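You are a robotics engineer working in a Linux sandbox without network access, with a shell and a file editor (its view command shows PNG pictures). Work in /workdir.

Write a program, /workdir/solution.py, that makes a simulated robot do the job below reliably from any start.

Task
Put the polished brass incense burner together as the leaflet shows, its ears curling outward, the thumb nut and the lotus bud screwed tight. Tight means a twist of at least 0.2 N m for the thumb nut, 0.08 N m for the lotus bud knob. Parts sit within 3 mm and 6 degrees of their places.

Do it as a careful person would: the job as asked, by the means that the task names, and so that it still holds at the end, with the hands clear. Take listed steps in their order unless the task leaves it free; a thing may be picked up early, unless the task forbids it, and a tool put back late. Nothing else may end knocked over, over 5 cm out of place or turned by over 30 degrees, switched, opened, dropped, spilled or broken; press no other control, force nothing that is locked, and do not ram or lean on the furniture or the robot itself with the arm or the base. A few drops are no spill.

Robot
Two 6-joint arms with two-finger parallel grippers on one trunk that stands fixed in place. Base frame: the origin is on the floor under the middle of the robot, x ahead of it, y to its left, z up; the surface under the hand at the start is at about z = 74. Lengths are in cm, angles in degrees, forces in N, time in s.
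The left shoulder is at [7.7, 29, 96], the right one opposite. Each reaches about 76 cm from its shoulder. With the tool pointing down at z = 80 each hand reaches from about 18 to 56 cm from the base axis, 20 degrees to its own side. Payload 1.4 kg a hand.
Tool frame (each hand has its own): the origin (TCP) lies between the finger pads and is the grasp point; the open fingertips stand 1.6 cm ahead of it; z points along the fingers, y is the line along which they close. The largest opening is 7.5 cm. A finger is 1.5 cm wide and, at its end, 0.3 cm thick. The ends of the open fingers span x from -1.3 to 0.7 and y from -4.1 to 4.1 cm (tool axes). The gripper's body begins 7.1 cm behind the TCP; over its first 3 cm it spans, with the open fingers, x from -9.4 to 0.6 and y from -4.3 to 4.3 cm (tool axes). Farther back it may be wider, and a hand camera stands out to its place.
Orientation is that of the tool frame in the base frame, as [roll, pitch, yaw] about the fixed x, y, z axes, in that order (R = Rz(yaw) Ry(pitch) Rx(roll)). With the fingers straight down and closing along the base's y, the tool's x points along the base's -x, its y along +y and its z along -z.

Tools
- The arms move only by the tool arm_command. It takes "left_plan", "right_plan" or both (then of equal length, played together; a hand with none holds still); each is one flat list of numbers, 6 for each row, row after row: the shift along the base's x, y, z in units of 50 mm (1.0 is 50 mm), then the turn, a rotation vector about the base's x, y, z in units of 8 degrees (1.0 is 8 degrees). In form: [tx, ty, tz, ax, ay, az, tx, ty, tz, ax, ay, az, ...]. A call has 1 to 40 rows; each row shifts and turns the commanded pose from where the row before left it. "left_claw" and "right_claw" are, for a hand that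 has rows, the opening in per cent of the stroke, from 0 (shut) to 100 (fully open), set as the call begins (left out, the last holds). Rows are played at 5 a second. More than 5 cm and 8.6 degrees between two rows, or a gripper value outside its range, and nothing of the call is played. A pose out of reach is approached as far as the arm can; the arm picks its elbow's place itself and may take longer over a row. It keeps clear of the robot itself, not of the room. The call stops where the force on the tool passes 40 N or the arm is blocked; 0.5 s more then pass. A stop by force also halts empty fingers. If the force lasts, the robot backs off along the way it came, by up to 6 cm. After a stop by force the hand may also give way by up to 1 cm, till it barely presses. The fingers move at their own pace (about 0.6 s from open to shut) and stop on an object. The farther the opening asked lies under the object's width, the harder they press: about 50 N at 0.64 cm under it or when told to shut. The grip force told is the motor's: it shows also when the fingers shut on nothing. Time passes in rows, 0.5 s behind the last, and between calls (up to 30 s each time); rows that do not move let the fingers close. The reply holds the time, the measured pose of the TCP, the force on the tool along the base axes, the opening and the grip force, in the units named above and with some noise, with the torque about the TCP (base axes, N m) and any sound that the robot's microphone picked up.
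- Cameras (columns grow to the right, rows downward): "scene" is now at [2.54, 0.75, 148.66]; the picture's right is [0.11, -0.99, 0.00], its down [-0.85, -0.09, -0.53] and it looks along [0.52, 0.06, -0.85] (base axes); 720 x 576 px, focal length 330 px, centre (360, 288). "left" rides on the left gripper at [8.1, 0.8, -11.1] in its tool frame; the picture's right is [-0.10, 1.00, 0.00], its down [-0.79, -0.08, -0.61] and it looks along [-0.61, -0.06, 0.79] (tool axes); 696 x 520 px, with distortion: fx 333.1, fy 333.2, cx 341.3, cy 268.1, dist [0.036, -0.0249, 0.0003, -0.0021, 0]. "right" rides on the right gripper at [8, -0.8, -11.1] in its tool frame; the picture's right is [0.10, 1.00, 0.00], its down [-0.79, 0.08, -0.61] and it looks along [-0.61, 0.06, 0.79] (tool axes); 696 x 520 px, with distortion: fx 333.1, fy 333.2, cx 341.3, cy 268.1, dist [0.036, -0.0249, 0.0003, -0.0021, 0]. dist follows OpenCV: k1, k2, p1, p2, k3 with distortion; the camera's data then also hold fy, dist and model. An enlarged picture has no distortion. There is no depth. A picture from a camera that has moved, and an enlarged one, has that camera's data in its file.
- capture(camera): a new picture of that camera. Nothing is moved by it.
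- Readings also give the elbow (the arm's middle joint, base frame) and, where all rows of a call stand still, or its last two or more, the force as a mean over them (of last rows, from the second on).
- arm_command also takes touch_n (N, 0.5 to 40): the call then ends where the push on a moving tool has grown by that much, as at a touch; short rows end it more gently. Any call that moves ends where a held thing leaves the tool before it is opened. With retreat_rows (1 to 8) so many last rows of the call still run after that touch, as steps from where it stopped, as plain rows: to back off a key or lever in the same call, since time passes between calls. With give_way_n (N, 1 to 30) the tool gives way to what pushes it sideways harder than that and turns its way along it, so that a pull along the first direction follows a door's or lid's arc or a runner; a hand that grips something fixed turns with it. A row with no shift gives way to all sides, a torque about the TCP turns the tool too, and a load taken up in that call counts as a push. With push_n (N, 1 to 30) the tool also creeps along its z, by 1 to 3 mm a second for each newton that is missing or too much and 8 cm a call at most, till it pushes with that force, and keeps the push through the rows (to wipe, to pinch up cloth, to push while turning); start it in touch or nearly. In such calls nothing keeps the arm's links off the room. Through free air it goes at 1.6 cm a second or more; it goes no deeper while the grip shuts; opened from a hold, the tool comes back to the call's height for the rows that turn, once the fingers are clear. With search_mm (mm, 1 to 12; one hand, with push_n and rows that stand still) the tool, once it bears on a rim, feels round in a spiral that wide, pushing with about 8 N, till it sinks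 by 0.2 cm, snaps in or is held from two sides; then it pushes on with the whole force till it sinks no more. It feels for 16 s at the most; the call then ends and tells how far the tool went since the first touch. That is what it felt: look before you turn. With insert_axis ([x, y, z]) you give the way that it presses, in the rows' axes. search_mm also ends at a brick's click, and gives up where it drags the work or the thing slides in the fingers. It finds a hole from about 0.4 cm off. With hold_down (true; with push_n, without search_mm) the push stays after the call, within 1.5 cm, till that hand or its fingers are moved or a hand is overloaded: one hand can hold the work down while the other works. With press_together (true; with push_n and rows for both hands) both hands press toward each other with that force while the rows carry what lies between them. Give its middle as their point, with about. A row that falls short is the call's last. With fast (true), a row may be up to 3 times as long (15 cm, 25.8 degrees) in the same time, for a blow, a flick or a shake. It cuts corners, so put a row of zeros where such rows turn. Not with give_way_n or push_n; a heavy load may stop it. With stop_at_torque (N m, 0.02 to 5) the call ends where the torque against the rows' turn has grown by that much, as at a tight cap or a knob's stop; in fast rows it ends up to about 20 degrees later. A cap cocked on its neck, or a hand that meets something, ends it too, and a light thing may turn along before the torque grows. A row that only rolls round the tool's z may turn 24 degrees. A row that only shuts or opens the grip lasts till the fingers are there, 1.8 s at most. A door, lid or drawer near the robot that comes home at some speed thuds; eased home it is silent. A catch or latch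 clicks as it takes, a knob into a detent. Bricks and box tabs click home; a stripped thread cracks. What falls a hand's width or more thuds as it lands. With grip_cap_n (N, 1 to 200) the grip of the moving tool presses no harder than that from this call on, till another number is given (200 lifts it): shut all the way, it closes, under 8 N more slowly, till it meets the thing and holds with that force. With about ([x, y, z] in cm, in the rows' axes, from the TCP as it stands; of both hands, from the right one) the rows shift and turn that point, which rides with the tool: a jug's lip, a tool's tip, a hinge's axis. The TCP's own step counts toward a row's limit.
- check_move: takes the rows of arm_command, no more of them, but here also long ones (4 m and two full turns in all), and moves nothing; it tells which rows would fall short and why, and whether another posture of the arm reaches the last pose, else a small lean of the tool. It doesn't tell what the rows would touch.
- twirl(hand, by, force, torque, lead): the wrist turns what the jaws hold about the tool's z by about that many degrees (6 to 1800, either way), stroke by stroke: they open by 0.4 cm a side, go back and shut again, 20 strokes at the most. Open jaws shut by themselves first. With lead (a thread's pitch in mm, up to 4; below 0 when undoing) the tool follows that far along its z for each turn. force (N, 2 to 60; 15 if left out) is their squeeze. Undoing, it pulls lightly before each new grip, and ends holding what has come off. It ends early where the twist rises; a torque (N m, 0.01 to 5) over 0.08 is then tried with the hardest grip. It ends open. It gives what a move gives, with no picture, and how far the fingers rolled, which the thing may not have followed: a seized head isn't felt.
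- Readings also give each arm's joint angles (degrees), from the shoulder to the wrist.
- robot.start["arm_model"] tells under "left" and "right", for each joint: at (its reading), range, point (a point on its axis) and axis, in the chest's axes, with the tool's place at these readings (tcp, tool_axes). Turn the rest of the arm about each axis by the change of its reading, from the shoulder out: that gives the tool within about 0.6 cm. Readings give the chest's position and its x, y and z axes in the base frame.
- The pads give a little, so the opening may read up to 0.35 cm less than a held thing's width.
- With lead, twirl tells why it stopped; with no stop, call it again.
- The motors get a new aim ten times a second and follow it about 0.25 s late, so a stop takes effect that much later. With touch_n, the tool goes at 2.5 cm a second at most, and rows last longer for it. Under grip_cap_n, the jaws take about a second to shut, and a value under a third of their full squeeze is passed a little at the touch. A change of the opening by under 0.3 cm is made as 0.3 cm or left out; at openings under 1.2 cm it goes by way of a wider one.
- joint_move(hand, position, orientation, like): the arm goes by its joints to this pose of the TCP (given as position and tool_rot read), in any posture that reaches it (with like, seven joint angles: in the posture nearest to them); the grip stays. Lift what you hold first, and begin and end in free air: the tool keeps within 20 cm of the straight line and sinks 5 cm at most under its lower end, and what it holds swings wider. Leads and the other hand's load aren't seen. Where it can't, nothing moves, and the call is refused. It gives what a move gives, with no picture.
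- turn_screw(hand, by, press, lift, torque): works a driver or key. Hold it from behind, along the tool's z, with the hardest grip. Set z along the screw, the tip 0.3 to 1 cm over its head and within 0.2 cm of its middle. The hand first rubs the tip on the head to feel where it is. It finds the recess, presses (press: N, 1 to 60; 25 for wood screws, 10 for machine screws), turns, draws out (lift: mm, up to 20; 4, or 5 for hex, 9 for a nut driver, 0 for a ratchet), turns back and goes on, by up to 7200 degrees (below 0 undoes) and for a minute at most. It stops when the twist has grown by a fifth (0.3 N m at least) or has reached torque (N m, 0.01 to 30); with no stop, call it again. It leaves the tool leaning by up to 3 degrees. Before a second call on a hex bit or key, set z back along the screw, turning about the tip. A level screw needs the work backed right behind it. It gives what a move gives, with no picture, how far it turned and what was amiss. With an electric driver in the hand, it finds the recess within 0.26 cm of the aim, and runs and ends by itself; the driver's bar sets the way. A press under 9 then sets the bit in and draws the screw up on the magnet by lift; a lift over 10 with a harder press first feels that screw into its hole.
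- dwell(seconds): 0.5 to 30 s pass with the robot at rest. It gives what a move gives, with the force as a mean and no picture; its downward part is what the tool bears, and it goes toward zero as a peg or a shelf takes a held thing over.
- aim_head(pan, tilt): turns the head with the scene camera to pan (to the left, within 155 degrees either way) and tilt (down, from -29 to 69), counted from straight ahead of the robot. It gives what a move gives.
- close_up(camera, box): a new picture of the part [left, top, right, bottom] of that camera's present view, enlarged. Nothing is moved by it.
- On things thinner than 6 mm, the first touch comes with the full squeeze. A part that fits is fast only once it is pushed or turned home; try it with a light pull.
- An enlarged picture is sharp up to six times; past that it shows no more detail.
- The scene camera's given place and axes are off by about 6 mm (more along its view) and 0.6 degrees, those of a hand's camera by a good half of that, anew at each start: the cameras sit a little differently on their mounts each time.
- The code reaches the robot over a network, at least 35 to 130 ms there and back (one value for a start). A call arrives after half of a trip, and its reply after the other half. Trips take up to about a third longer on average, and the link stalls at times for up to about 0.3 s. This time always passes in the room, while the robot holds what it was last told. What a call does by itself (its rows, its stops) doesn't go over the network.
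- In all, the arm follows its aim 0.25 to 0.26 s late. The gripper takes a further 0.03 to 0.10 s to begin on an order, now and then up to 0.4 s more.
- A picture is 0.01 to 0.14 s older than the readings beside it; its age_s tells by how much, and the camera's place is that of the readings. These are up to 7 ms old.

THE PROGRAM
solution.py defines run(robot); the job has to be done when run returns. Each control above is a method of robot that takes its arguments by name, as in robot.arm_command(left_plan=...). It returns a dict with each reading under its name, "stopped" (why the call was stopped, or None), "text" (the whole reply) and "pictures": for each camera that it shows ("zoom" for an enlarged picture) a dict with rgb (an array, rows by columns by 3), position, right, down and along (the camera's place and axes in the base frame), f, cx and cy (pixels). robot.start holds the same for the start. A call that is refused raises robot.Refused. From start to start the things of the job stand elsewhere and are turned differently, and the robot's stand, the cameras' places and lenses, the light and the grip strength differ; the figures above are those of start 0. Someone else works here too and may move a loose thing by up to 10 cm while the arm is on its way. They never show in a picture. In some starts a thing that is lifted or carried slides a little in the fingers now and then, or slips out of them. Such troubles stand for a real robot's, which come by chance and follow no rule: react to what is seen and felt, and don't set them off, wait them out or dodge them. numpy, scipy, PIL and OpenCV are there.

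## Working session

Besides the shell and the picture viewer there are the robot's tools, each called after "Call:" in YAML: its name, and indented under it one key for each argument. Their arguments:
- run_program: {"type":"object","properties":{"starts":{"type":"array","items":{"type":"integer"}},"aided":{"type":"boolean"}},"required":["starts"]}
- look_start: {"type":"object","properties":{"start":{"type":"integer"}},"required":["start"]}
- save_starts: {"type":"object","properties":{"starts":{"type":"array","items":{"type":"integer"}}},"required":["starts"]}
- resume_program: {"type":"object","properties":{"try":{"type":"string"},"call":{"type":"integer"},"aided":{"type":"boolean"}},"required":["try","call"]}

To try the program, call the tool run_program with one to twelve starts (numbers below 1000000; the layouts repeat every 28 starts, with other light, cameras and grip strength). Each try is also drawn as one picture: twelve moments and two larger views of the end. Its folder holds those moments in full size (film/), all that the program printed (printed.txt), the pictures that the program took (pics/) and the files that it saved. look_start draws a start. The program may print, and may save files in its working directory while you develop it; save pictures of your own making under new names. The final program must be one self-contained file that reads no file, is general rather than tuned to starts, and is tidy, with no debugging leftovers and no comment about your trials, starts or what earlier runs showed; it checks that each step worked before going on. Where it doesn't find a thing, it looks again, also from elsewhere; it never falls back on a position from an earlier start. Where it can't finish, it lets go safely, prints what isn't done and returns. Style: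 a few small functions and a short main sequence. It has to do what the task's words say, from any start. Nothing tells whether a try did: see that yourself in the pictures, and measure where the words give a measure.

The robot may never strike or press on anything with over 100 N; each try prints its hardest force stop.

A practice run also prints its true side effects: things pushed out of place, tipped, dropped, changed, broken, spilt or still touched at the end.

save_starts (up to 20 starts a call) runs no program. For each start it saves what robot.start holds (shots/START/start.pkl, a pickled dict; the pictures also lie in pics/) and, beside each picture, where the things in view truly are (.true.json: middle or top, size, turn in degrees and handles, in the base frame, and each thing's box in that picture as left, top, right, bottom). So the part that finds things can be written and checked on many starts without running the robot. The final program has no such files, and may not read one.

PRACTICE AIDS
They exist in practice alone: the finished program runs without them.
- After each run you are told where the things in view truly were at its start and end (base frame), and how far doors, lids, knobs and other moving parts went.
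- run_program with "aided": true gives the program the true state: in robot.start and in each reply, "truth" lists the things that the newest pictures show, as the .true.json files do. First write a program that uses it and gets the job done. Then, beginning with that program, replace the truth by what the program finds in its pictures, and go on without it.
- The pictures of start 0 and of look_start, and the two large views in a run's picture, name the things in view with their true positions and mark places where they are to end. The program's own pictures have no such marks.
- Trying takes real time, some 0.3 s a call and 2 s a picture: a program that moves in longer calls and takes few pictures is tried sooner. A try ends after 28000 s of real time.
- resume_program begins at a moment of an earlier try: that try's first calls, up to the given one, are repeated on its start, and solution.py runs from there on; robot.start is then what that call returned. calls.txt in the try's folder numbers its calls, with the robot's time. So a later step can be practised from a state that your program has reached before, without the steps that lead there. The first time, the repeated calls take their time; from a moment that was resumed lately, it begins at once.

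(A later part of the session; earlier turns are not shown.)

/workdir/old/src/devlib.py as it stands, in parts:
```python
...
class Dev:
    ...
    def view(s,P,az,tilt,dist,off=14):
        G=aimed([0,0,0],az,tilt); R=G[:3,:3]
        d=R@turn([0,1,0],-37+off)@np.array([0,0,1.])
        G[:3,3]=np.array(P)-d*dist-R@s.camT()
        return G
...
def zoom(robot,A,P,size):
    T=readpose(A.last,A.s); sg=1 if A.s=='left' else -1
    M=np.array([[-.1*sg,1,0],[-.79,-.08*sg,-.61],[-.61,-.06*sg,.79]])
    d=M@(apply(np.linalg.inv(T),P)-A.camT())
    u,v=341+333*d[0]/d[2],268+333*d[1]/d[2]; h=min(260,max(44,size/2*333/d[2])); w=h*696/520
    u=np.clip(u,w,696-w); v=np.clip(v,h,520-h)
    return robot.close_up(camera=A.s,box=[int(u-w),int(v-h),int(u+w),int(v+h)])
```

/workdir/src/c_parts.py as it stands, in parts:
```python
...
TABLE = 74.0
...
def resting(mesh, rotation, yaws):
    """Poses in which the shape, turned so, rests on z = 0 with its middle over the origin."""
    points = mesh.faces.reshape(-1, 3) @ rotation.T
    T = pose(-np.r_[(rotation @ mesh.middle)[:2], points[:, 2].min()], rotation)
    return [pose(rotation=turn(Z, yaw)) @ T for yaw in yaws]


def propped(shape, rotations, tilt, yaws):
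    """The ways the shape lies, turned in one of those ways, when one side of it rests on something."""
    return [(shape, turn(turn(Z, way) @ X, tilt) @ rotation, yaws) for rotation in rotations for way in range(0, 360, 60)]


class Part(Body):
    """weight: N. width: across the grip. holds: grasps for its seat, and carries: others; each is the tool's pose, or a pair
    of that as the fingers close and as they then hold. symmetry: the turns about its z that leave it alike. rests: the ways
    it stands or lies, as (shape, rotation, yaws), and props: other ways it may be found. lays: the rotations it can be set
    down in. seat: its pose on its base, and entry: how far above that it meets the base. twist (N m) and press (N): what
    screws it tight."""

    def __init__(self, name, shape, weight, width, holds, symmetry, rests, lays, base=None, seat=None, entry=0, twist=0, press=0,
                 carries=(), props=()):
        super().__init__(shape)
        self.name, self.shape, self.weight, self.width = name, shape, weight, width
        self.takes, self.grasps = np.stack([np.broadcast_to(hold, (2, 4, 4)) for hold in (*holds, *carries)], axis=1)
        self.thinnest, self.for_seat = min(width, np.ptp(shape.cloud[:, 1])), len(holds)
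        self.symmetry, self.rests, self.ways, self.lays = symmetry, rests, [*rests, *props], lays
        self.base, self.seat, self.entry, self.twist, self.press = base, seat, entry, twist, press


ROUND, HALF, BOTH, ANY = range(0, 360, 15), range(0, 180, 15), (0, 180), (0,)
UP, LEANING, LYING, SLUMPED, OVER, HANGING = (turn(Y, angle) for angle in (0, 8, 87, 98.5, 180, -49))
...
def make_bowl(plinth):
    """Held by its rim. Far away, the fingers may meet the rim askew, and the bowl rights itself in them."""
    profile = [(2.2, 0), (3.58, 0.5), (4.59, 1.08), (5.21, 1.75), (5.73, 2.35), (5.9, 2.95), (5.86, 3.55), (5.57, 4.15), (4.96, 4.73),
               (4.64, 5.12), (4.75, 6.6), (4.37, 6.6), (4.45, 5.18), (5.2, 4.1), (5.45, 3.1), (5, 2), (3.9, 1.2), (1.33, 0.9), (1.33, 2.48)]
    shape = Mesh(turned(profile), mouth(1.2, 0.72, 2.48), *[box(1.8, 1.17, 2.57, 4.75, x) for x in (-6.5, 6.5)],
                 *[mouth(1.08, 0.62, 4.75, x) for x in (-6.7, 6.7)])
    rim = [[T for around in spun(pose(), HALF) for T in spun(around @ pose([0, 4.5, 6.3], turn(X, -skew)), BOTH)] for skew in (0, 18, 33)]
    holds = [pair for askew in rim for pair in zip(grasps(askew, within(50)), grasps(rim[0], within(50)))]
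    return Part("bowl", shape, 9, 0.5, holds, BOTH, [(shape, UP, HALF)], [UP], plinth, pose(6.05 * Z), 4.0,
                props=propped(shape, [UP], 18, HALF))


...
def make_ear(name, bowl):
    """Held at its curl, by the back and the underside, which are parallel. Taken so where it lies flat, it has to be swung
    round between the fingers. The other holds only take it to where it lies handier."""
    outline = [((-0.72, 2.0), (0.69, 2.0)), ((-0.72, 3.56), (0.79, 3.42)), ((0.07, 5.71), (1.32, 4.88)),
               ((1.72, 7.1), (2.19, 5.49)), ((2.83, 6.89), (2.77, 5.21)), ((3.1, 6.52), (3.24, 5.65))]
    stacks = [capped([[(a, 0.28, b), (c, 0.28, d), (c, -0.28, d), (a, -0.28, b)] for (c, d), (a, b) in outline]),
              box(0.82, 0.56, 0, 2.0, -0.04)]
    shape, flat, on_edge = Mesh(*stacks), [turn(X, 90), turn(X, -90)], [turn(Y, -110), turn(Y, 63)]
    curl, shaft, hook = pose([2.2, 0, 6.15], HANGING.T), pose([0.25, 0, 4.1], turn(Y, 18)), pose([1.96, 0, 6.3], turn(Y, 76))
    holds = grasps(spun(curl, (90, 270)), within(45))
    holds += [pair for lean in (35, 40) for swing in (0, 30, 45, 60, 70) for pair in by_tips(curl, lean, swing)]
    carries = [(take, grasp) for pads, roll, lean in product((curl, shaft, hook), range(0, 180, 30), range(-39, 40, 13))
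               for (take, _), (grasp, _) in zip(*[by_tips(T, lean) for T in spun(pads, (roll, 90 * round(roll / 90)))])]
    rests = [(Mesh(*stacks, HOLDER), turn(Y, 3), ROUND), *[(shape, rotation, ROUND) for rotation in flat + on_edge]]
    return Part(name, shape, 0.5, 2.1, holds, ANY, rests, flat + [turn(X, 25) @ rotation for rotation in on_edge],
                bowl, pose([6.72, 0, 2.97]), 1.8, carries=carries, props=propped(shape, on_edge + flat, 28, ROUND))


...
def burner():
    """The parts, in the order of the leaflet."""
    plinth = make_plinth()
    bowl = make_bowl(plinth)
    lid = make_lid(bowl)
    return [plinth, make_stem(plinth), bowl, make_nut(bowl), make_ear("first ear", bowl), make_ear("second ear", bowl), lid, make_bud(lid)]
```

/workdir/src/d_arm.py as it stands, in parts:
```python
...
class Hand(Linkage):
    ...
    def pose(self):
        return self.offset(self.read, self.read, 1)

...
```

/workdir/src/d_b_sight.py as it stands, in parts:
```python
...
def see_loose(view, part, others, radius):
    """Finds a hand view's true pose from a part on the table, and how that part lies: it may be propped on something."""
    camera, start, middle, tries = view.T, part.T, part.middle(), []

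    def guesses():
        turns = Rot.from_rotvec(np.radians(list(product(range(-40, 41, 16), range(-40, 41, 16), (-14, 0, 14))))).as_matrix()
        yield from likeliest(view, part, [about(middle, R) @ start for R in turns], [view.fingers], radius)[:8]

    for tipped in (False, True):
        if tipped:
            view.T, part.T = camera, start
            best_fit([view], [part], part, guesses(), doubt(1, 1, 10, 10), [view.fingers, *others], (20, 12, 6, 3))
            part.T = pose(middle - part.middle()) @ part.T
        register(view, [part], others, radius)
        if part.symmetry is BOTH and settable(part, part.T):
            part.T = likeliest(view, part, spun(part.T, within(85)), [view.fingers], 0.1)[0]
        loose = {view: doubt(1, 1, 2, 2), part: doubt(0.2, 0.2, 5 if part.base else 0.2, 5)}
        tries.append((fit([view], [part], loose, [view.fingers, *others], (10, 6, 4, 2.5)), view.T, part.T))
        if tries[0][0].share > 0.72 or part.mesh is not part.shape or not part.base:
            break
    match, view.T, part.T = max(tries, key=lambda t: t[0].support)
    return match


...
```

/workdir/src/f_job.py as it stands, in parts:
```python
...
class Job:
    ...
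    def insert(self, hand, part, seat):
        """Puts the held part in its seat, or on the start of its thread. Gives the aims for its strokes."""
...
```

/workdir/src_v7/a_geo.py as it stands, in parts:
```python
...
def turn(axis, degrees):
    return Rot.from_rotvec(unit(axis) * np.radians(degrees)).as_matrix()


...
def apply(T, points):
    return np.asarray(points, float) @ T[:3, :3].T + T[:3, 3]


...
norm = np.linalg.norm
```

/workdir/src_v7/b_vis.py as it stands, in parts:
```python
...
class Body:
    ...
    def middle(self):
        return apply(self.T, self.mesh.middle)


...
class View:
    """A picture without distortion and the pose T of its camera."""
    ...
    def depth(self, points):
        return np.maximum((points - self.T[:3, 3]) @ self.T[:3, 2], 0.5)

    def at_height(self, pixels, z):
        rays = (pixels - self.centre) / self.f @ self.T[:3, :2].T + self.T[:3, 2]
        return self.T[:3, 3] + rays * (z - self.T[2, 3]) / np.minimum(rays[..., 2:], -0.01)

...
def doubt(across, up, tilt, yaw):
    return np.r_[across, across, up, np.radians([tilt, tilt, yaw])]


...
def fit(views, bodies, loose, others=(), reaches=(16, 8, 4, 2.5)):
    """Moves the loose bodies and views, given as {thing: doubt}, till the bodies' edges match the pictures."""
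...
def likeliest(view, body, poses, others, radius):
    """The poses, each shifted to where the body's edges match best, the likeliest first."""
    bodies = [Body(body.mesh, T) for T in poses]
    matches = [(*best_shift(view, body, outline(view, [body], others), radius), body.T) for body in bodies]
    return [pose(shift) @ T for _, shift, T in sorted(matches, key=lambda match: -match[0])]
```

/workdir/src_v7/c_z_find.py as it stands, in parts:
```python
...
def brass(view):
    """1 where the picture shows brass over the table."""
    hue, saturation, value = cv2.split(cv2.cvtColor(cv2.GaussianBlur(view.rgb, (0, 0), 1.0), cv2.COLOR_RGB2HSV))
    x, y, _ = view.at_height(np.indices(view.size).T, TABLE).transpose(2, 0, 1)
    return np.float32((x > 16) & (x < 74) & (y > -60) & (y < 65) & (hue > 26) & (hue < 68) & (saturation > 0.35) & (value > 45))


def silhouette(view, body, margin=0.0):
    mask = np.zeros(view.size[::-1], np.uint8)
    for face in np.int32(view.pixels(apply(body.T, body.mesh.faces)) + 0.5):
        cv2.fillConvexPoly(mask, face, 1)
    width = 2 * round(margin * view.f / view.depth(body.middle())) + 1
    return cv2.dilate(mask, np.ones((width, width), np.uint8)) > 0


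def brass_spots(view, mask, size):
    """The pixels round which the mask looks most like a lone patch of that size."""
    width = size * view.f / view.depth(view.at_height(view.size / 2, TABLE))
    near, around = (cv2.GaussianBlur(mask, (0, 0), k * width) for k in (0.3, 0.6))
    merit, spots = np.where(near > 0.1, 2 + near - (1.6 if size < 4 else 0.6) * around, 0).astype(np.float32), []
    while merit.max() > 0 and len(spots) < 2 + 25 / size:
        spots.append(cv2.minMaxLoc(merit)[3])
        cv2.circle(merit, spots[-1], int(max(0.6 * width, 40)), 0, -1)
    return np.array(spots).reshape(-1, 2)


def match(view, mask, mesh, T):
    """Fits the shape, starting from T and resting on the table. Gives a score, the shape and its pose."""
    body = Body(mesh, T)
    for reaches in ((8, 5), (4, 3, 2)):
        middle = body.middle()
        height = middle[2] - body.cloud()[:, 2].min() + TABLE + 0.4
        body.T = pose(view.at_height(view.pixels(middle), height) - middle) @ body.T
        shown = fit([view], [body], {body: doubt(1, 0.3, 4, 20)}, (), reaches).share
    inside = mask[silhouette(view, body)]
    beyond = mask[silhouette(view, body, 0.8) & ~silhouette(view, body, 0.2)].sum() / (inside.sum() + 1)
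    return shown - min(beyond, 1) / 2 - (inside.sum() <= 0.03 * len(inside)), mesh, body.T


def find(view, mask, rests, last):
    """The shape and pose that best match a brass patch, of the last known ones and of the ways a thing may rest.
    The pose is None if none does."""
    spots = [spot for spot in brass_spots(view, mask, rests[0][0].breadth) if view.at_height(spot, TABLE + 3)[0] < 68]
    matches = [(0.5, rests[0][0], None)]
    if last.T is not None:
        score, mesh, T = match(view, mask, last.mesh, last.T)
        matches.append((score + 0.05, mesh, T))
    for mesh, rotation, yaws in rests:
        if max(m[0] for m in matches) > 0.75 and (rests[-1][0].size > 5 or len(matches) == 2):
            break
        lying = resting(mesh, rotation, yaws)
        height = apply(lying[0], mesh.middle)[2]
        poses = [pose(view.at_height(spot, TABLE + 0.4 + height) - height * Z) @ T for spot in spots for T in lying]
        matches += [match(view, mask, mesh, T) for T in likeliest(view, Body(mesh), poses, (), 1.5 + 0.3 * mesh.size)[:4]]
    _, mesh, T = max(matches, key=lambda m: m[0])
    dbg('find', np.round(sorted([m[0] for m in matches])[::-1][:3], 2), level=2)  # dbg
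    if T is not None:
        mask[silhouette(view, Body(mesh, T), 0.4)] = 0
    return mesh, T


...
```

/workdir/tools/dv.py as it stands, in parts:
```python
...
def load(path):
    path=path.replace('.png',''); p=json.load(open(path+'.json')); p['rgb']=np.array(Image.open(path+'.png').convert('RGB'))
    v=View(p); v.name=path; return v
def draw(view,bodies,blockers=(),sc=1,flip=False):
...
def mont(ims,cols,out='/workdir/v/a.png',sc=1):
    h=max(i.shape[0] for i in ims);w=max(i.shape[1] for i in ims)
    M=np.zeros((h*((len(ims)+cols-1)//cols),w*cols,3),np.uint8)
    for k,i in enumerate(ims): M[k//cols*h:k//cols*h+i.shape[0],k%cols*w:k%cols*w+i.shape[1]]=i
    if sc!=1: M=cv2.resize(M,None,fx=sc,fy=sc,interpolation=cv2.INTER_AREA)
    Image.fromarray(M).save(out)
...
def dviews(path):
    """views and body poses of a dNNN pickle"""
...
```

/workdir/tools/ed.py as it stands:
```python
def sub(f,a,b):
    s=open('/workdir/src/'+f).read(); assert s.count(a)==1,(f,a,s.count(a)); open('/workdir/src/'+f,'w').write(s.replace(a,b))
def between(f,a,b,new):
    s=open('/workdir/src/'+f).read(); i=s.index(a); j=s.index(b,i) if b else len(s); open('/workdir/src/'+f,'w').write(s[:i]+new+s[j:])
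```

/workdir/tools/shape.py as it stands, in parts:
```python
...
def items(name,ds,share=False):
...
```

```bash
cd /workdir; cut -c1-200 runs/038_start16/log.txt | head -70; ls runs/038_start16/*.jpg | xargs -n1 basename | tr '\n' ' '
```

```text
      . find [0.72 0.54 0.54]
[330 787s] burner [ 0.09  0.09  0.07 -0.35  0.11  0.26]
      . find [0.98 0.5 ]
      . find [0.9 0.5]
      . find [0.66 0.65 0.64]
[330 805s] survey 54 [('second', [39.0, -8.0, 76.0, -0.3]), ('lid', [42.0, -1.0, 77.0, 1.0]), ('lotus ', [43.0, -12.0, 76.0, 1.0])]
[330 805s] CHECKPOINT dropped call 330
[330 831s] plan second ear [-1.0, -1.0, -1.0, -1.0, -1.0, -1.0, -1.0, -1.0] left 0
[330 831s] TROUBLE the second ear can't be reached
      . find [0.71 0.55 0.54]
[340 859s] burner [ 0.02 -0.02  0.   -0.   -0.    0.02]
      . find [0.97 0.5 ]
      . find [0.9 0.5]
      . find [0.69 0.66 0.66]
[340 877s] survey 54 [('second', [39.0, -8.0, 76.0, -0.29]), ('lid', [42.0, -1.0, 77.0, 1.0]), ('lotus ', [43.0, -12.0, 76.0, 1.0])]
[340 904s] plan second ear [-1.0, -1.0, -1.0, -1.0, -1.0, -1.0, -1.0, -1.0] left 0
[340 904s] TROUBLE the second ear can't be reached
      . travel left [ 16.  56. 102.] [ 68.  17.  62. 102.  -1.   2.] [2.5, 2.5, 2.5, 2.5, 2.5, 2.5]
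      . travel right [ 16. -56. 102.] [-70.  16.  63. 103.   1.  -1.] [2.5, 2.5, 2.5, 2.5, 2.5, 2.5]
      . find [0.7  0.58 0.56]
[352 938s] burner [ 0.01  0.    0.   -0.   -0.   -0.01]
      . find [0.98 0.5 ]
      . find [0.92 0.5 ]
      . find [0.69 0.64 0.63]
[352 956s] survey 54 [('second', [39.0, -8.0, 76.0, -0.29]), ('lid', [42.0, -1.0, 77.0, 1.0]), ('lotus ', [43.0, -12.0, 76.0, 1.0])]
[352 973s] plan second ear [-1.0, -1.0, -1.0, 0.01, -1.0, 0.01, -1.0, 0.01] right 1 [ 50  50  82  44  34 -35] [ 62  71  37  52  21 -78] [44. 13. 76.] [-0.6  0.7 -0.3]
      . travel left [26. 44. 98.] [33.  9. 82. 91. -1.  5.] [2.5, 2.5, 2.5, 2.5, 2.5, 2.5]
      . travel right [39.5  -6.7  81.54] [ 42.  60.  42.  90.  11. -42.] [1.4, 1.4, 1.4, 1.4, 1.4, 1.4]
      .    guesses [0.07 0.15 0.3  0.27 0.29 0.31] [-120.  -83.  -29.  -45.  -34.  -27.]
      .    guesses [0.1  0.32 0.77] [-108.  -28.  103.]
      .    guesses [0.06 0.06 0.87] [-101. -101.  125.]
[356 998s] look second ear 0.82 jump [-1.33  1.7   4.96  4.39  0.2  -0.04] part [38.86 -8.35 75.81] [-0.    0.99  0.15] 
[356 1025s] plan second ear [-1.0, 0.39, 0.39, 0.39] right 1 [ 32  47  83  44 -10 -57] [  54   71   45   42    7 -106] [50. 14. 76.] [-0.8  0.5 -0.3]
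      . travel right [41.41 -7.79 83.17] [ 27.  64.  40.  95. -17. -87.] [1.5, 1.5, 1.5, 1.5, 1.5, 1.5]
      .    guesses [0.18 0.19 0.27 0.26 0.25 0.26] [-82. -74. -57. -46. -65. -60.]
      .    guesses [0.21 0.19 0.27 0.27 0.27 0.26 0.27 0.51 0.27 0.6 ] [-72. -73. -38. -36. -31. -39. -38.  20. -30.  44.]
      .    guesses [0.24 0.22 0.64 0.77] [-48. -55.  35.  84.]
[358 1046s] look second ear 0.64 jump [ 3.03 -0.14 -4.65  3.53  1.84 -3.06] part [38.84 -8.31 75.81] [0.21 0.71 0.67] 
[358 1064s] plan second ear [-1.0, 0.02, 0.39, 0.39] right 2 [ 21  35  94  39 -21  25] [-11  58  75  76 -22  49] [ 32. -24.  74.] [1.  0.2 0. ]
      . travel right [39.52 -7.88 84.68] [27. 36. 74. 70. -1. 47.] [0.8, 0.8, 0.8, 0.8, 0.8, 0.8]
      .    guesses [0.14 0.12 0.24 0.21 0.2  0.22] [-78. -80. -49. -63. -63. -50.]
      .    guesses [0.15 0.15 0.37 0.26 0.22 0.23 0.28 0.26 0.3  0.27] [-74. -83.  -5. -58. -57. -40. -42. -52. -38. -57.]
      .    guesses [0.09 0.1  0.   0.   0.   0.  ] [-79. -77.   0.   0.   0.   0.]
[360 1082s] look second ear 0.0 jump [-2.75 -1.9  -0.25  0.    0.    8.75] part [38.84 -8.31 75.81] [-0.41  0.06  0.91] 
[360 1082s] TROUBLE the second ear is not where it was
      . travel right [ 26. -44.  98.] [-32.   4.  89.  93.   9.  -4.] [2.5, 2.5, 2.5, 2.5, 2.5, 2.5]
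      . find [0.72 0.57 0.54]
[371 1101s] burner [-0.03  0.01  0.    0.   -0.   -0.03]
      . find [0.97 0.5 ]
      . find [0.81 0.5 ]
      . find [0.69 0.65 0.65]
[371 1109s] survey 54 [('second', [39.0, -8.0, 75.0, 0.4]), ('lid', [42.0, -1.0, 77.0, 1.0]), ('lotus ', [43.0, -12.0, 76.0, 1.0])]
[371 1128s] plan second ear [-1.0, -1.0, 0.06, 0.39, 0.06, 0.39, 0.06, 0.39] right 1 [ 25  76  28  99 -25 -11] [ 66  54  68  24   0 -13] [33. 17. 74.] [-0.9  0.5  0. ]
      . travel right [40.83 -5.79 82.39] [ 33.  62.  37.  95.  -4. -20.] [2.5, 2.5, 2.5, 2.5, 2.5, 2.5]
      .    guesses [0.01 0.01 0.26 0.29 0.24 0.26] [-151. -153.  -45.  -33.  -53.  -45.]
      .    guesses [0.01 0.01 0.76] [-149. -150.  114.]
      .    guesses [0.01 0.01 0.22 0.26 0.24 0.24] [-126. -123.  -48.  -40.  -32.  -48.]
[374 1149s] look second ear 0.33 jump [-2.8  -1.45  1.29 -4.46  2.6   8.82] part [39.55 -8.07 75.36] [-0.27  0.87  0.41] 
[374 1149s] TROUBLE the second ear is not where it was
      . travel right [ 26. -44.  98.] [-32.   4.  89.  93.   9.  -4.] [2.5, 2.5, 2.5, 2.5, 2.5, 2.5]
      . find [0.7  0.57 0.57]
[385 1168s] burner [ 0.04 -0.04  0.    0.   -0.   -0.09]
      . find [0.98 0.5 ]
      . find [0.89 0.5 ]
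      . find [0.73 0.65 0.64]
[385 1185s] survey 54 [('second', [39.0, -8.0, 75.0, 0.44]), ('lid', [42.0, -1.0, 77.0, 1.0]), ('lotus ', [43.0, -12.0, 76.0, 1.0])]
[385 1211s] plan second ear [-1.0, -1.0, 0.02, 0.39, 0.02, 0.39, 0.02, 0.39] right 1 [ 25  75  29  98 -26 -13] [ 66  54  68  24   0 -13] [33. 17. 74.] [-0.9  0.5  0. ]
      . travel right [40.7  -5.98 82.64] [ 33.  59.  41.  93.  -6. -22.] [2.5, 2.5, 2.5, 2.5, 2.5, 2.5]
      .    guesses [0.02 0.02 0.28 0.28 0.29 0.3 ] [-148. -147.  -36.  -38.  -38.  -29.]
      .    guesses [0.02 0.02 0.83] [-148. -148.  147.]
d001_survey.jpg d002_survey.jpg d003_survey.jpg d004_look_second_ear.jpg d005_look_second_ear.jpg d006_look_second_ear.jpg d007_survey.jpg d008_look_second_ear.jpg d009_survey.jpg d010_look_second_ear.jpg d011_look_second_ear.jpg d012_survey.jpg d013_look_second_ear.jpg d014_survey.jpg d015_look_second_ear.jpg d016_survey.jpg d017_look_second_ear.jpg d018_look_second_ear.jpg 
```

```bash
cd /workdir; python3 -c "
import cv2,numpy as np
r='runs/038_start16/'
a=cv2.imread(r+'d001_survey.jpg')[130:530,650:1150]
b=[cv2.resize(cv2.imread(r+f),(535,400)) for f in ('d004_look_second_ear.jpg','d008_look_second_ear.jpg')]
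cv2.imwrite('/tmp/m2.jpg',np.hstack([a,*b]))"
```

```text
(no output)
```

View /tmp/m2.jpg

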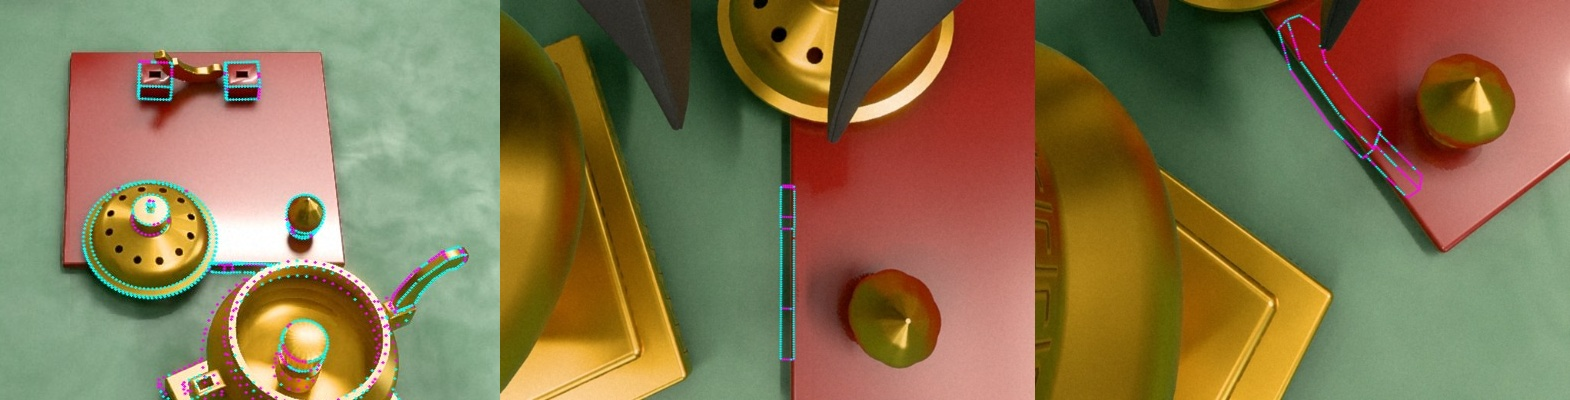

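```bash
cd /workdir; export OMP_NUM_THREADS=1; cat tools/tfind.py; cat > tools/tbrass.py <<'E'
import sys,collections; sys.path.insert(0,'/workdir/tools')
from dv import *
P={p.name:p for p in burner()}; D=collections.defaultdict(list)
for f in sorted(glob.glob('/workdir/runs/03[07]_*/d*_look_*.pkl'))[::2]+sorted(glob.glob('/workdir/runs/03[3-68]_*/d*_look_*.pkl')):
    (v,),B=dviews(f[:-4]); (name,T),=B.items(); b=Body(P[name].shape,T); m=brass(v); s=silhouette(v,b)&~silhouette(v,v.fingers)
    D[name+('*' if '038_' in f else '')].append((round(float(m[s].mean()),2),f[14:32]))
for k,v in D.items(): print(k,len(v),np.percentile([a for a,_ in v],[10,50]).round(2),sorted(v)[:5])
E
python3 tools/tbrass.py
```

```text
"""tfind.py RUN/dNNN ... : reruns the head finder on a survey"""
import sys; sys.path.insert(0,'/workdir/tools')
from dv import *
def survey_view(path):
    path=glob.glob(path+'*.pkl')[0]; d=pickle.load(open(path,'rb')); run=os.path.dirname(path); T,read,f,c,call,_=d['views'][0]
    js=[(g,json.load(open(g))) for g in sorted(glob.glob(run+'/pics/*zoom.json'))]; js=[g for g,j in js if j['position'][2]>130]
    k=sorted(glob.glob(run+'/d*_survey.pkl')).index(path); ps=[]
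    for g in js[2*k:2*k+2]:
        p=json.load(open(g)); p['rgb']=np.array(Image.open(g[:-5]+'.png').convert('RGB')); ps.append(p)
    return View({**ps[0],'rgb':np.hstack([p['rgb'] for p in ps])}),dict(d['bodies'])
if __name__=='__main__':
  import builtins; ims=[]
  for a in sys.argv[2:]:
    v,b=survey_view(a); parts=burner(); n=int(sys.argv[1]); mask=brass(v); t=time.time(); print(a)
    for p in parts[:n]: p.T=b[p.name]; mask[silhouette(v,p,0.4)]=0
    builtins.dbg=lambda *a,level=1: print(a[1],end=' ')
    for p in sorted(parts[n:],key=lambda p:(-max(p.shape.breadth,3),p is parts[n])):
        p.mesh,p.T=find(v,mask,p.rests); print(p.name,None if p.T is None else (p.middle().round(),p.T[:3,2]))
    print(round(time.time()-t),'s'); ims.append(draw(v,[p for p in parts if p.T is not None]))
  mont(ims,1)
plinth 23 [0.69 0.84] [(0.08, '030_start0/d002_lo'), (0.56, '037_start20/d002_l'), (0.67, '037_start16/d002_l'), (0.75, '037_start18/d005_l'), (0.76, '030_start4/d002_lo')]
stem 24 [0.77 0.92] [(0.6, '030_start4/d008_lo'), (0.71, '037_start18/d008_l'), (0.77, '030_start0/d008_lo'), (0.77, '030_start4/d005_lo'), (0.83, '037_start20/d008_l')]
bowl 20 [0.76 0.82] [(0.75, '030_start7/d012_lo'), (0.76, '030_start4/d018_lo'), (0.76, '030_start9/d017_lo'), (0.77, '030_start4/d016_lo'), (0.77, '037_start15/d012_l')]
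thumb nut 35 [0.46 0.8 ] [(0.01, '037_start14/d021_l'), (0.42, '037_start14/d024_l'), (0.43, '037_start17/d017_l'), (0.44, '030_start5/d033_lo'), (0.48, '030_start12/d017_l')]
first ear 26 [0.25 0.54] [(0.14, '030_start0/d030_lo'), (0.17, '037_start16/d034_l'), (0.21, '030_start12/d032_l'), (0.29, '037_start21/d028_l'), (0.31, '030_start4/d034_lo')]
second ear 15 [0.14 0.38] [(0.12, '030_start5/d051_lo'), (0.13, '037_start16/d040_l'), (0.15, '037_start17/d037_l'), (0.18, '037_start14/d042_l'), (0.2, '037_start15/d034_l')]
lid 15 [0.84 0.88] [(0.83, '037_start19/d041_l'), (0.84, '030_start9/d046_lo'), (0.85, '030_start12/d045_l'), (0.85, '030_start7/d046_lo'), (0.85, '037_start20/d042_l')]
lotus bud 55 [0.76 0.84] [(0.56, '037_start15/d057_l'), (0.63, '037_start14/d056_l'), (0.7, '030_start5/d063_lo'), (0.73, '037_start14/d054_l'), (0.74, '030_start4/d054_lo')]
second ear* 10 [0.03 0.05] [(0.0, '038_start16/d005_l'), (0.03, '038_start16/d013_l'), (0.03, '038_start16/d015_l'), (0.04, '038_start16/d008_l'), (0.04, '038_start16/d011_l')]
```

```bash
cd /workdir; export OMP_NUM_THREADS=1; cat > tools/tfind.py <<'E'
import sys; sys.path.insert(0,'/workdir/tools')
from dv import *
def survey_view(path):
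    path=glob.glob(path+'*.pkl')[0]; d=pickle.load(open(path,'rb')); run=os.path.dirname(path); T,read,f,c,call,_=d['views'][0]
    js=[(g,json.load(open(g))) for g in sorted(glob.glob(run+'/pics/*zoom.json'))]; js=[g for g,j in js if j['position'][2]>130]
    mine=sorted(glob.glob(run+'/d*_survey.pkl')); k=mine.index(path); js=js[len(js)-4*len(mine):]; ps=[]
    for g in js[4*k:4*k+4]:
        p=json.load(open(g)); p['rgb']=np.array(Image.open(g[:-5]+'.png').convert('RGB')); ps.append(p)
    rgb=np.vstack([np.hstack([p['rgb'] for p in ps[i:i+2]]) for i in (0,2)])
    return View({**ps[0],'rgb':rgb[:cv2.imread(path[:-4]+'.jpg').shape[0]]}),d['bodies']
E
cat > tools/t16.py <<'E'
from tfind import *
import collections
P={p.name:p for p in burner()}; D=collections.defaultdict(list)
for f in sorted(glob.glob('/workdir/runs/03[07]_*/d001_survey.pkl')):
    v,B=survey_view(f[:-4]); m=brass(v)
    for name,T in B:
        if name: D[name].append(round(float(m[silhouette(v,Body(P[name].shape,T))].mean()),2))
for k,x in D.items(): print(k,sorted(x)[:6],np.median(x))
v,B=survey_view('/workdir/runs/038_start16/d001'); m=brass(v); ear=P['second ear']
for name,T in B:
    if name and name!='second ear': m[silhouette(v,Body(P[name].shape,T),0.5)]=0
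spots=brass_spots(v,m,2.5); print(spots.tolist(), v.at_height(spots,TABLE+2).round()[:,:2].tolist())
spot=min(spots,key=lambda s:norm(s-[840,200])); res=[]
for k,(mesh,R,yaws) in enumerate(ear.ways):
    ly=resting(mesh,R,yaws); h=apply(ly[0],mesh.middle)[2]
    for T in likeliest(v,Body(mesh),[pose(v.at_height(spot,TABLE+.4+h)-h*Z)@T for T in ly],(),1.5+.3*mesh.size)[:4]:
        s,_,T=match(v,m,mesh,T); res.append((s,k,T,mesh))
res.sort(key=lambda r:-r[0]); ims=[]
crop=lambda im:im[160*5:250*5,780*5:920*5]
for s,k,T,mesh in res[:4]:
    b=Body(mesh,T); print(round(s,2),k,b.middle(),T[:3,2],T[:3,1],m[silhouette(v,b)].mean()); ims.append(crop(draw(v,[b],sc=5)))
mont([crop(draw(v,[],sc=5)),crop(cv2.resize(np.dstack([m*255]*3).astype(np.uint8),None,fx=5,fy=5))]+ims,3,'/tmp/a.png',0.75)
E
cd tools; python3 t16.py
```

```text
plinth [0.75, 0.87, 0.87, 0.92, 0.93, 0.95] 0.95
stem [0.84, 0.88, 0.88, 0.88, 0.88, 0.89] 0.9
bowl [0.81, 0.85, 0.86, 0.86, 0.86, 0.86] 0.865
thumb nut [0.48, 0.49, 0.5, 0.52, 0.52, 0.53] 0.54
first ear [0.19, 0.19, 0.21, 0.23, 0.24, 0.24] 0.25
second ear [0.18, 0.18, 0.2, 0.2, 0.21, 0.21] 0.245
lid [0.9, 0.91, 0.91, 0.91, 0.92, 0.92] 0.925
lotus bud [0.63, 0.69, 0.7, 0.74, 0.74, 0.77] 0.795
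[[345, 114], [336, 75], [854, 200], [813, 185], [295, 109], [881, 398], [693, 70], [517, 96], [620, 68], [488, 64], [475, 102], [527, 55]] [[65.0, 37.0], [69.0, 39.0], [56.0, -5.0], [58.0, -2.0], [66.0, 41.0], [39.0, -6.0], [70.0, 8.0], [67.0, 23.0], [70.0, 15.0], [71.0, 26.0], [66.0, 27.0], [72.0, 23.0]]
0.57 3 [56.27 -4.82 76.15] [ 0.25  0.89 -0.38] [ 0.96 -0.27 -0.  ] 0.17200474
0.51 10 [55.98 -5.09 76.71] [ 0.27  0.69 -0.67] [ 0.96 -0.21  0.16] 0.19419488
0.5 23 [56.4  -4.43 76.41] [-0.56  0.65  0.51] [-0.36  0.37 -0.86] 0.25281692
0.49 25 [56.45 -4.59 76.09] [ 0.16  0.98 -0.15] [-0.42 -0.07 -0.91] 0.20687419
```

View /tmp/a.png

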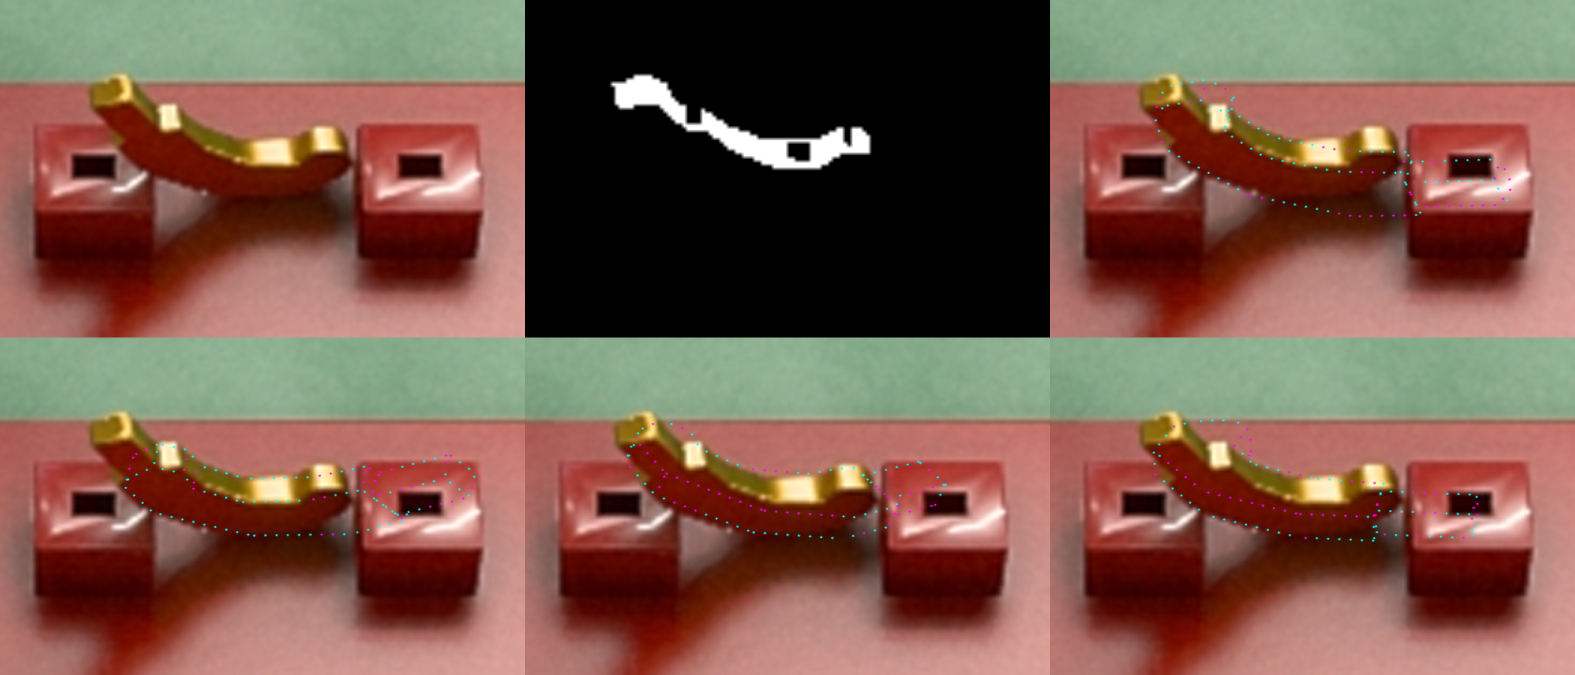

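```bash
cd /workdir; export OMP_NUM_THREADS=1; python3 - <<'E'
import sys; sys.path.insert(0,'/workdir/tools')
from ed import *
f='c_parts.py'
between(f,'def propped(','class Part(Body)','')
sub(f,'props=propped(shape, [UP], 18, HALF))','props=[(shape, turn(turn(Z, way) @ X, 18), HALF) for way in range(0, 360, 60)])')
sub(f,'''props=propped(shape, on_edge + flat, 28, ROUND))''','props=props)')
sub(f,'''    return Part(name, shape, 0.5''','''    props = [(shape, turn(Y, rise) @ turn(X, roll) @ on_edge[0], ROUND) for rise in (-16, 16, 0, -32, 32) for roll in range(0, 360, 30)]
    return Part(name, shape, 0.5''')
E
cd tools; time python3 t16.py | tail -4
```

```text
0.64 46 [55.69 -6.12 76.59] [ 0.27 -0.92 -0.27] [0.88 0.12 0.47] 0.25027686
0.59 56 [56.73 -3.65 76.11] [-0.84 -0.31  0.46] [0.34 0.37 0.87] 0.28220403
0.57 3 [56.27 -4.82 76.15] [ 0.25  0.89 -0.38] [ 0.96 -0.27 -0.  ] 0.17200474
0.57 29 [56.27 -4.82 76.15] [ 0.25  0.89 -0.38] [ 0.96 -0.27 -0.  ] 0.17200474
real	0m13.357s
user	0m12.686s
sys	0m1.026s
```

View /tmp/a.png

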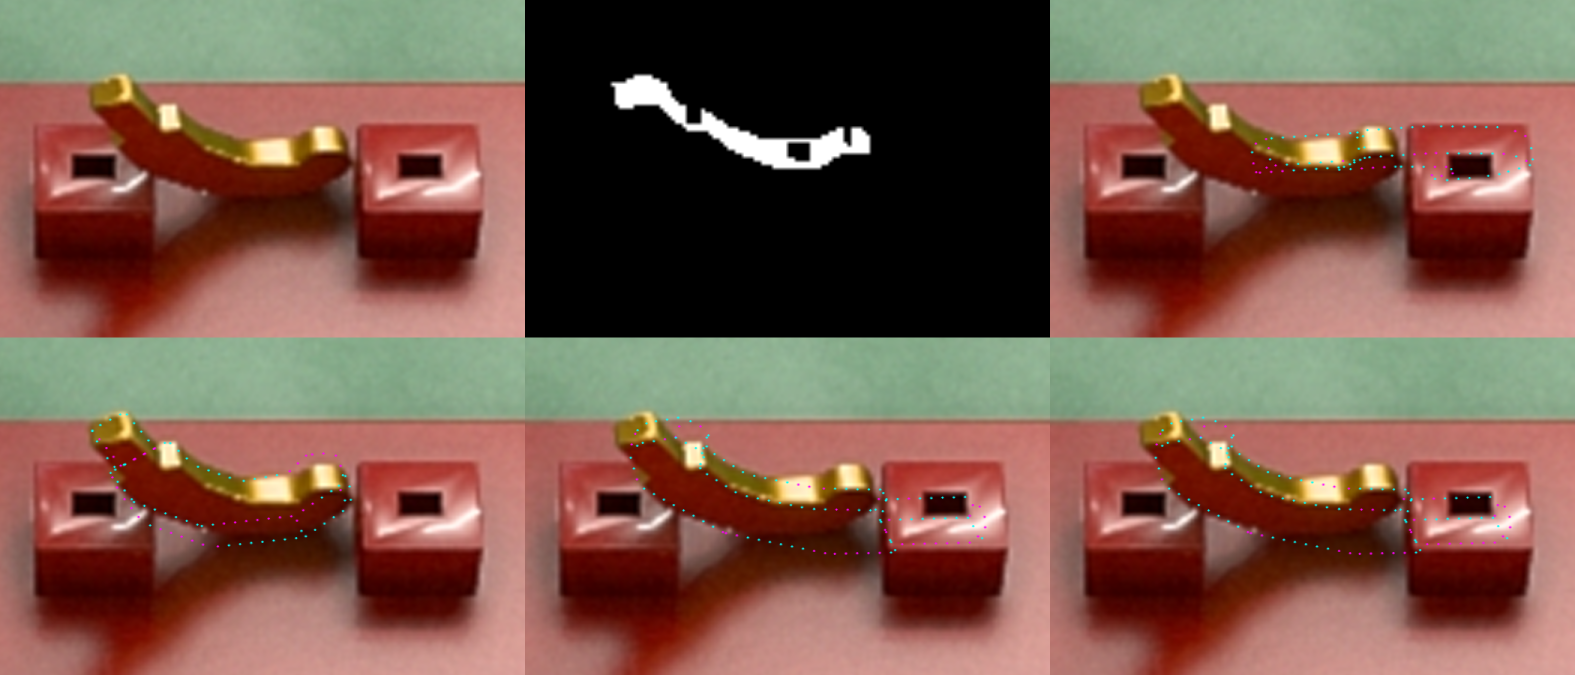

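```bash
cd /workdir/tools; export OMP_NUM_THREADS=1; sed -i 's/for k,(mesh,R,yaws) in enumerate(ear.ways):/for k,(mesh,R,yaws) in enumerate([(ear.shape,turn(Y,a)@turn(X,b)@turn(Y,-110),ROUND) for a in range(-75,76,15) for b in range(0,360,30)]):/' t16.py; time python3 t16.py | tail -4
```

```text
0.88 35 [55.58 -3.67 77.52] [ 0.29 -0.32 -0.9 ] [-0.96 -0.11 -0.27] 0.36038396
0.87 35 [55.59 -3.67 77.51] [ 0.29 -0.32 -0.9 ] [-0.96 -0.12 -0.26] 0.36164623
0.65 48 [56.3  -4.69 76.5 ] [ 0.25  0.76 -0.6 ] [ 0.95 -0.31 -0.01] 0.21065524
0.59 44 [56.4  -3.82 76.64] [ 0.42  0.86 -0.28] [-0.66  0.08 -0.74] 0.39296794
real	0m15.617s
user	0m15.145s
sys	0m0.836s
```

View /tmp/a.png

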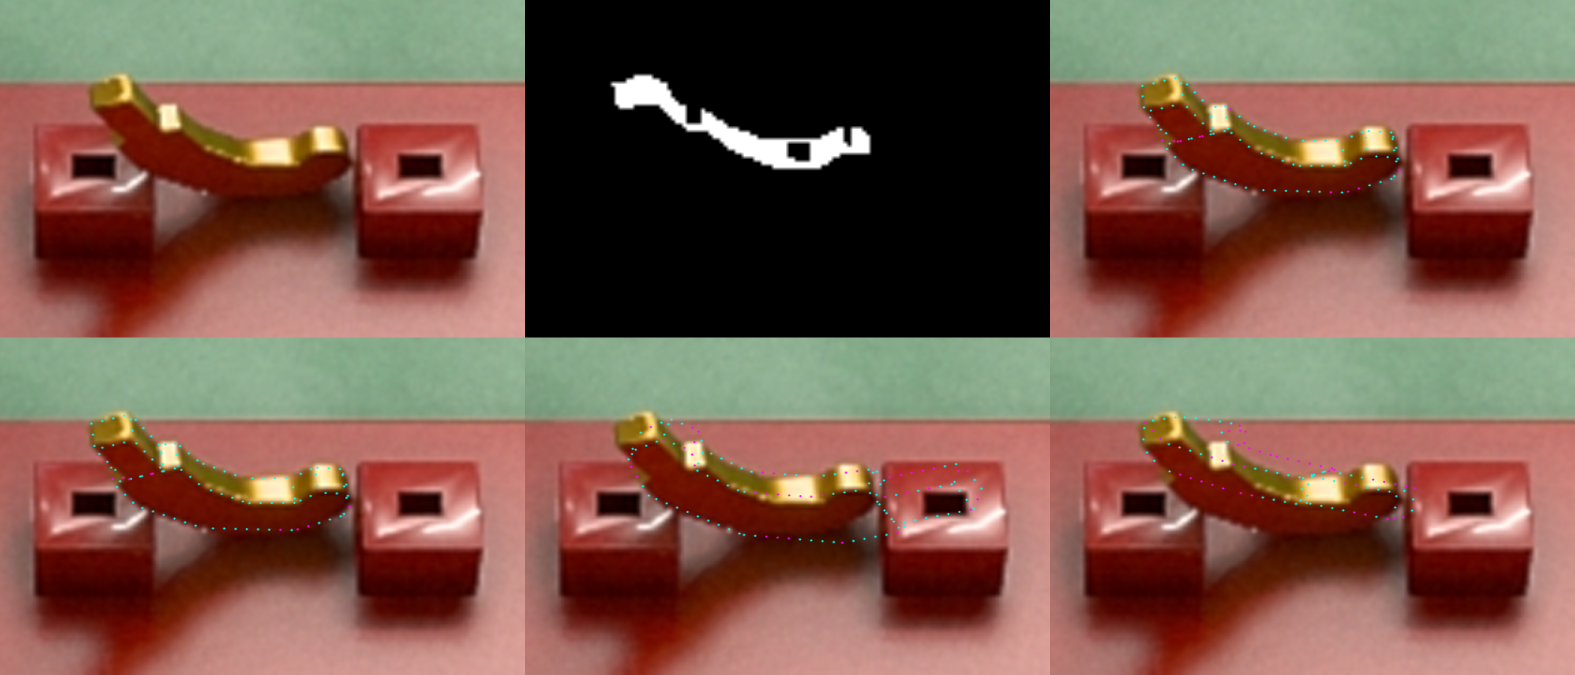

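```bash
cd /workdir; export OMP_NUM_THREADS=1; python3 - <<'E'
import sys; sys.path.insert(0,'/workdir/tools')
from ed import *
f='c_parts.py'
sub(f,'''ROUND) for rise in (-16, 16, 0, -32, 32) for roll in range(0, 360, 30)]''','''ROUND)
             for rise in sorted(range(-60, 61, 15), key=abs) for roll in range(0, 360, 20)]''')
f='c_z_find.py'
sub(f,'''def brass_spots(''','''def is_brass(view, mask, body):
    """Whether the body shows some brass, which an ear that mirrors the red board does along its edge alone."""
    return mask[silhouette(view, body)].sum() * (view.depth(body.middle()) / view.f) ** 2 > 0.6


def brass_spots(''')
sub(f,'''{body: doubt(1, 0.3, 4, 20)}''','''{body: doubt(1, 0.3, 4 if mesh.size > 9 else 8, 20)}''')
between(f,'''    inside = mask[silhouette(view, body)]''','''

def find(''','''    beyond = mask[silhouette(view, body, 0.8) & ~silhouette(view, body, 0.2)].sum() / (mask[silhouette(view, body)].sum() + 1)
    return (shown - min(beyond, 1) / 2) * is_brass(view, mask, body), mesh, body.T
''')
f='d_b_sight.py'
sub(f,'''        tries.append((fit([view], [part], loose, [view.fingers, *others], (10, 6, 4, 2.5)), view.T, part.T))
        if tries[0][0].share''','''        match = fit([view], [part], loose, [view.fingers, *others], (10, 6, 4, 2.5))
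        if not tipped or is_brass(view, brass(view), part):
            tries.append((match, view.T, part.T))
        if match.share''')
E
cat > tools/t17.py <<'E'
from tfind import *
import builtins
for f in sys.argv[1:]:
    v,B=survey_view(f); mask=brass(v); parts=burner(); n=0 if 'd001' in f and '038' not in f else (5 if 'start16' in f else 4); t=time.time(); B=dict(B); out=[]
    for p in parts[:n]: p.T=B[p.name]; mask[silhouette(v,p,0.5)]=0
    sc=[]; builtins.dbg=lambda *a,level=1: sc.append(a[1][0])
    for p in sorted(parts[n:],key=lambda p:(-max(p.shape.breadth,3),p is parts[n])):
        p.mesh,p.T=find(v,mask,p.ways,p)
        same=p.T is not None and any(k[-3:]==p.name[-3:] and norm(T[:3,3]-p.T[:3,3])<.7 and norm(T[:3,2]-p.T[:3,2])<.2 for k,T in B.items())
        out.append(f'{sc[-1]:.2f}'+('' if same else f' {p.name} {None if p.T is None else (p.middle().round(),p.T[:3,2])}')+('H' if p.mesh is not p.shape else ''))
    print(f[8:],*out,f'{time.time()-t:.0f}s',flush=True)
E
cd tools; (timeout 550 python3 t17.py ../runs/038_start16/d001 $(ls -d ../runs/037_*/ | sed 's#$#d001#') > /tmp/a1.txt 2>&1 & timeout 550 python3 t17.py $(ls ../runs/030_start0/d*_survey.pkl | tail -1 | sed 's/_survey.pkl//') $(ls -d ../runs/030_*/ | sed 's#$#d001#') > /tmp/a2.txt 2>&1; wait); cat /tmp/a1.txt /tmp/a2.txt | sed 's/array//g'
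```

```text
038_start16/d001 0.92 0.78 0.89 second ear (([56., -4., 77.]), ([ 0.28, -0.33, -0.9 ])) 49s
037_start14/d001 0.89 0.97 0.95 0.91 0.94 0.85H 0.85H 0.74 12s
037_start15/d001 0.78 0.82 0.95 0.75 0.92 0.87H 0.87H 0.91 13s
037_start16/d001 0.84 0.60 0.92 0.75 0.87 0.84H 0.82H 0.84 7s
037_start17/d001 0.89 0.92 0.94 0.93 0.93 0.86H 0.86H 0.86 6s
037_start18/d001 0.88 0.97 0.94 0.90 0.92 0.89H 0.88H 0.91 lotus bud (([ 45., -28.,  77.]), ([-0.61,  0.43,  0.66])) 7s
037_start19/d001 0.81 0.89 0.93 0.83 0.92 0.85H 0.84H 0.89 7s
037_start20/d001 0.89 0.91 0.95 0.93 0.94 0.86H 0.86H 0.88 7s
037_start21/d001 0.87 0.88 0.93 0.88 0.86 0.90H 0.86H 0.84 lotus bud (([ 39., -24.,  76.]), ([-0.8 ,  0.22, -0.55])) 11s
030_start0/d050 0.89 0.80H 0.84 0.91 first ear (([ 54., -19.,  76.]), ([ 0.01,  0.94, -0.35])) 6s
030_start0/d001 0.82 0.94 0.96 0.90 0.91 0.88H 0.82H 0.86 9s
030_start11/d001 0.81 0.96 0.91 0.72 0.92 0.87H 0.86H 0.86 8s
030_start12/d001 0.88 0.88 0.95 0.92 0.92 0.88H 0.86H 0.87 11s
030_start2/d001 0.89 0.93 0.93 0.90 0.87 0.90H 0.85H 0.88 13s
030_start4/d001 0.86 0.89 0.94 0.86 0.90 0.89H 0.85H 0.90 15s
030_start5/d001 0.90 0.91 0.94 0.94 0.80 0.86H 0.85H 0.88 14s
030_start7/d001 0.85 0.86 0.96 0.81 0.88 0.85H 0.84H 0.79 17s
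030_start9/d001 0.91 0.94 0.93 0.88 0.92 0.89H 0.83 0.86 38s
```

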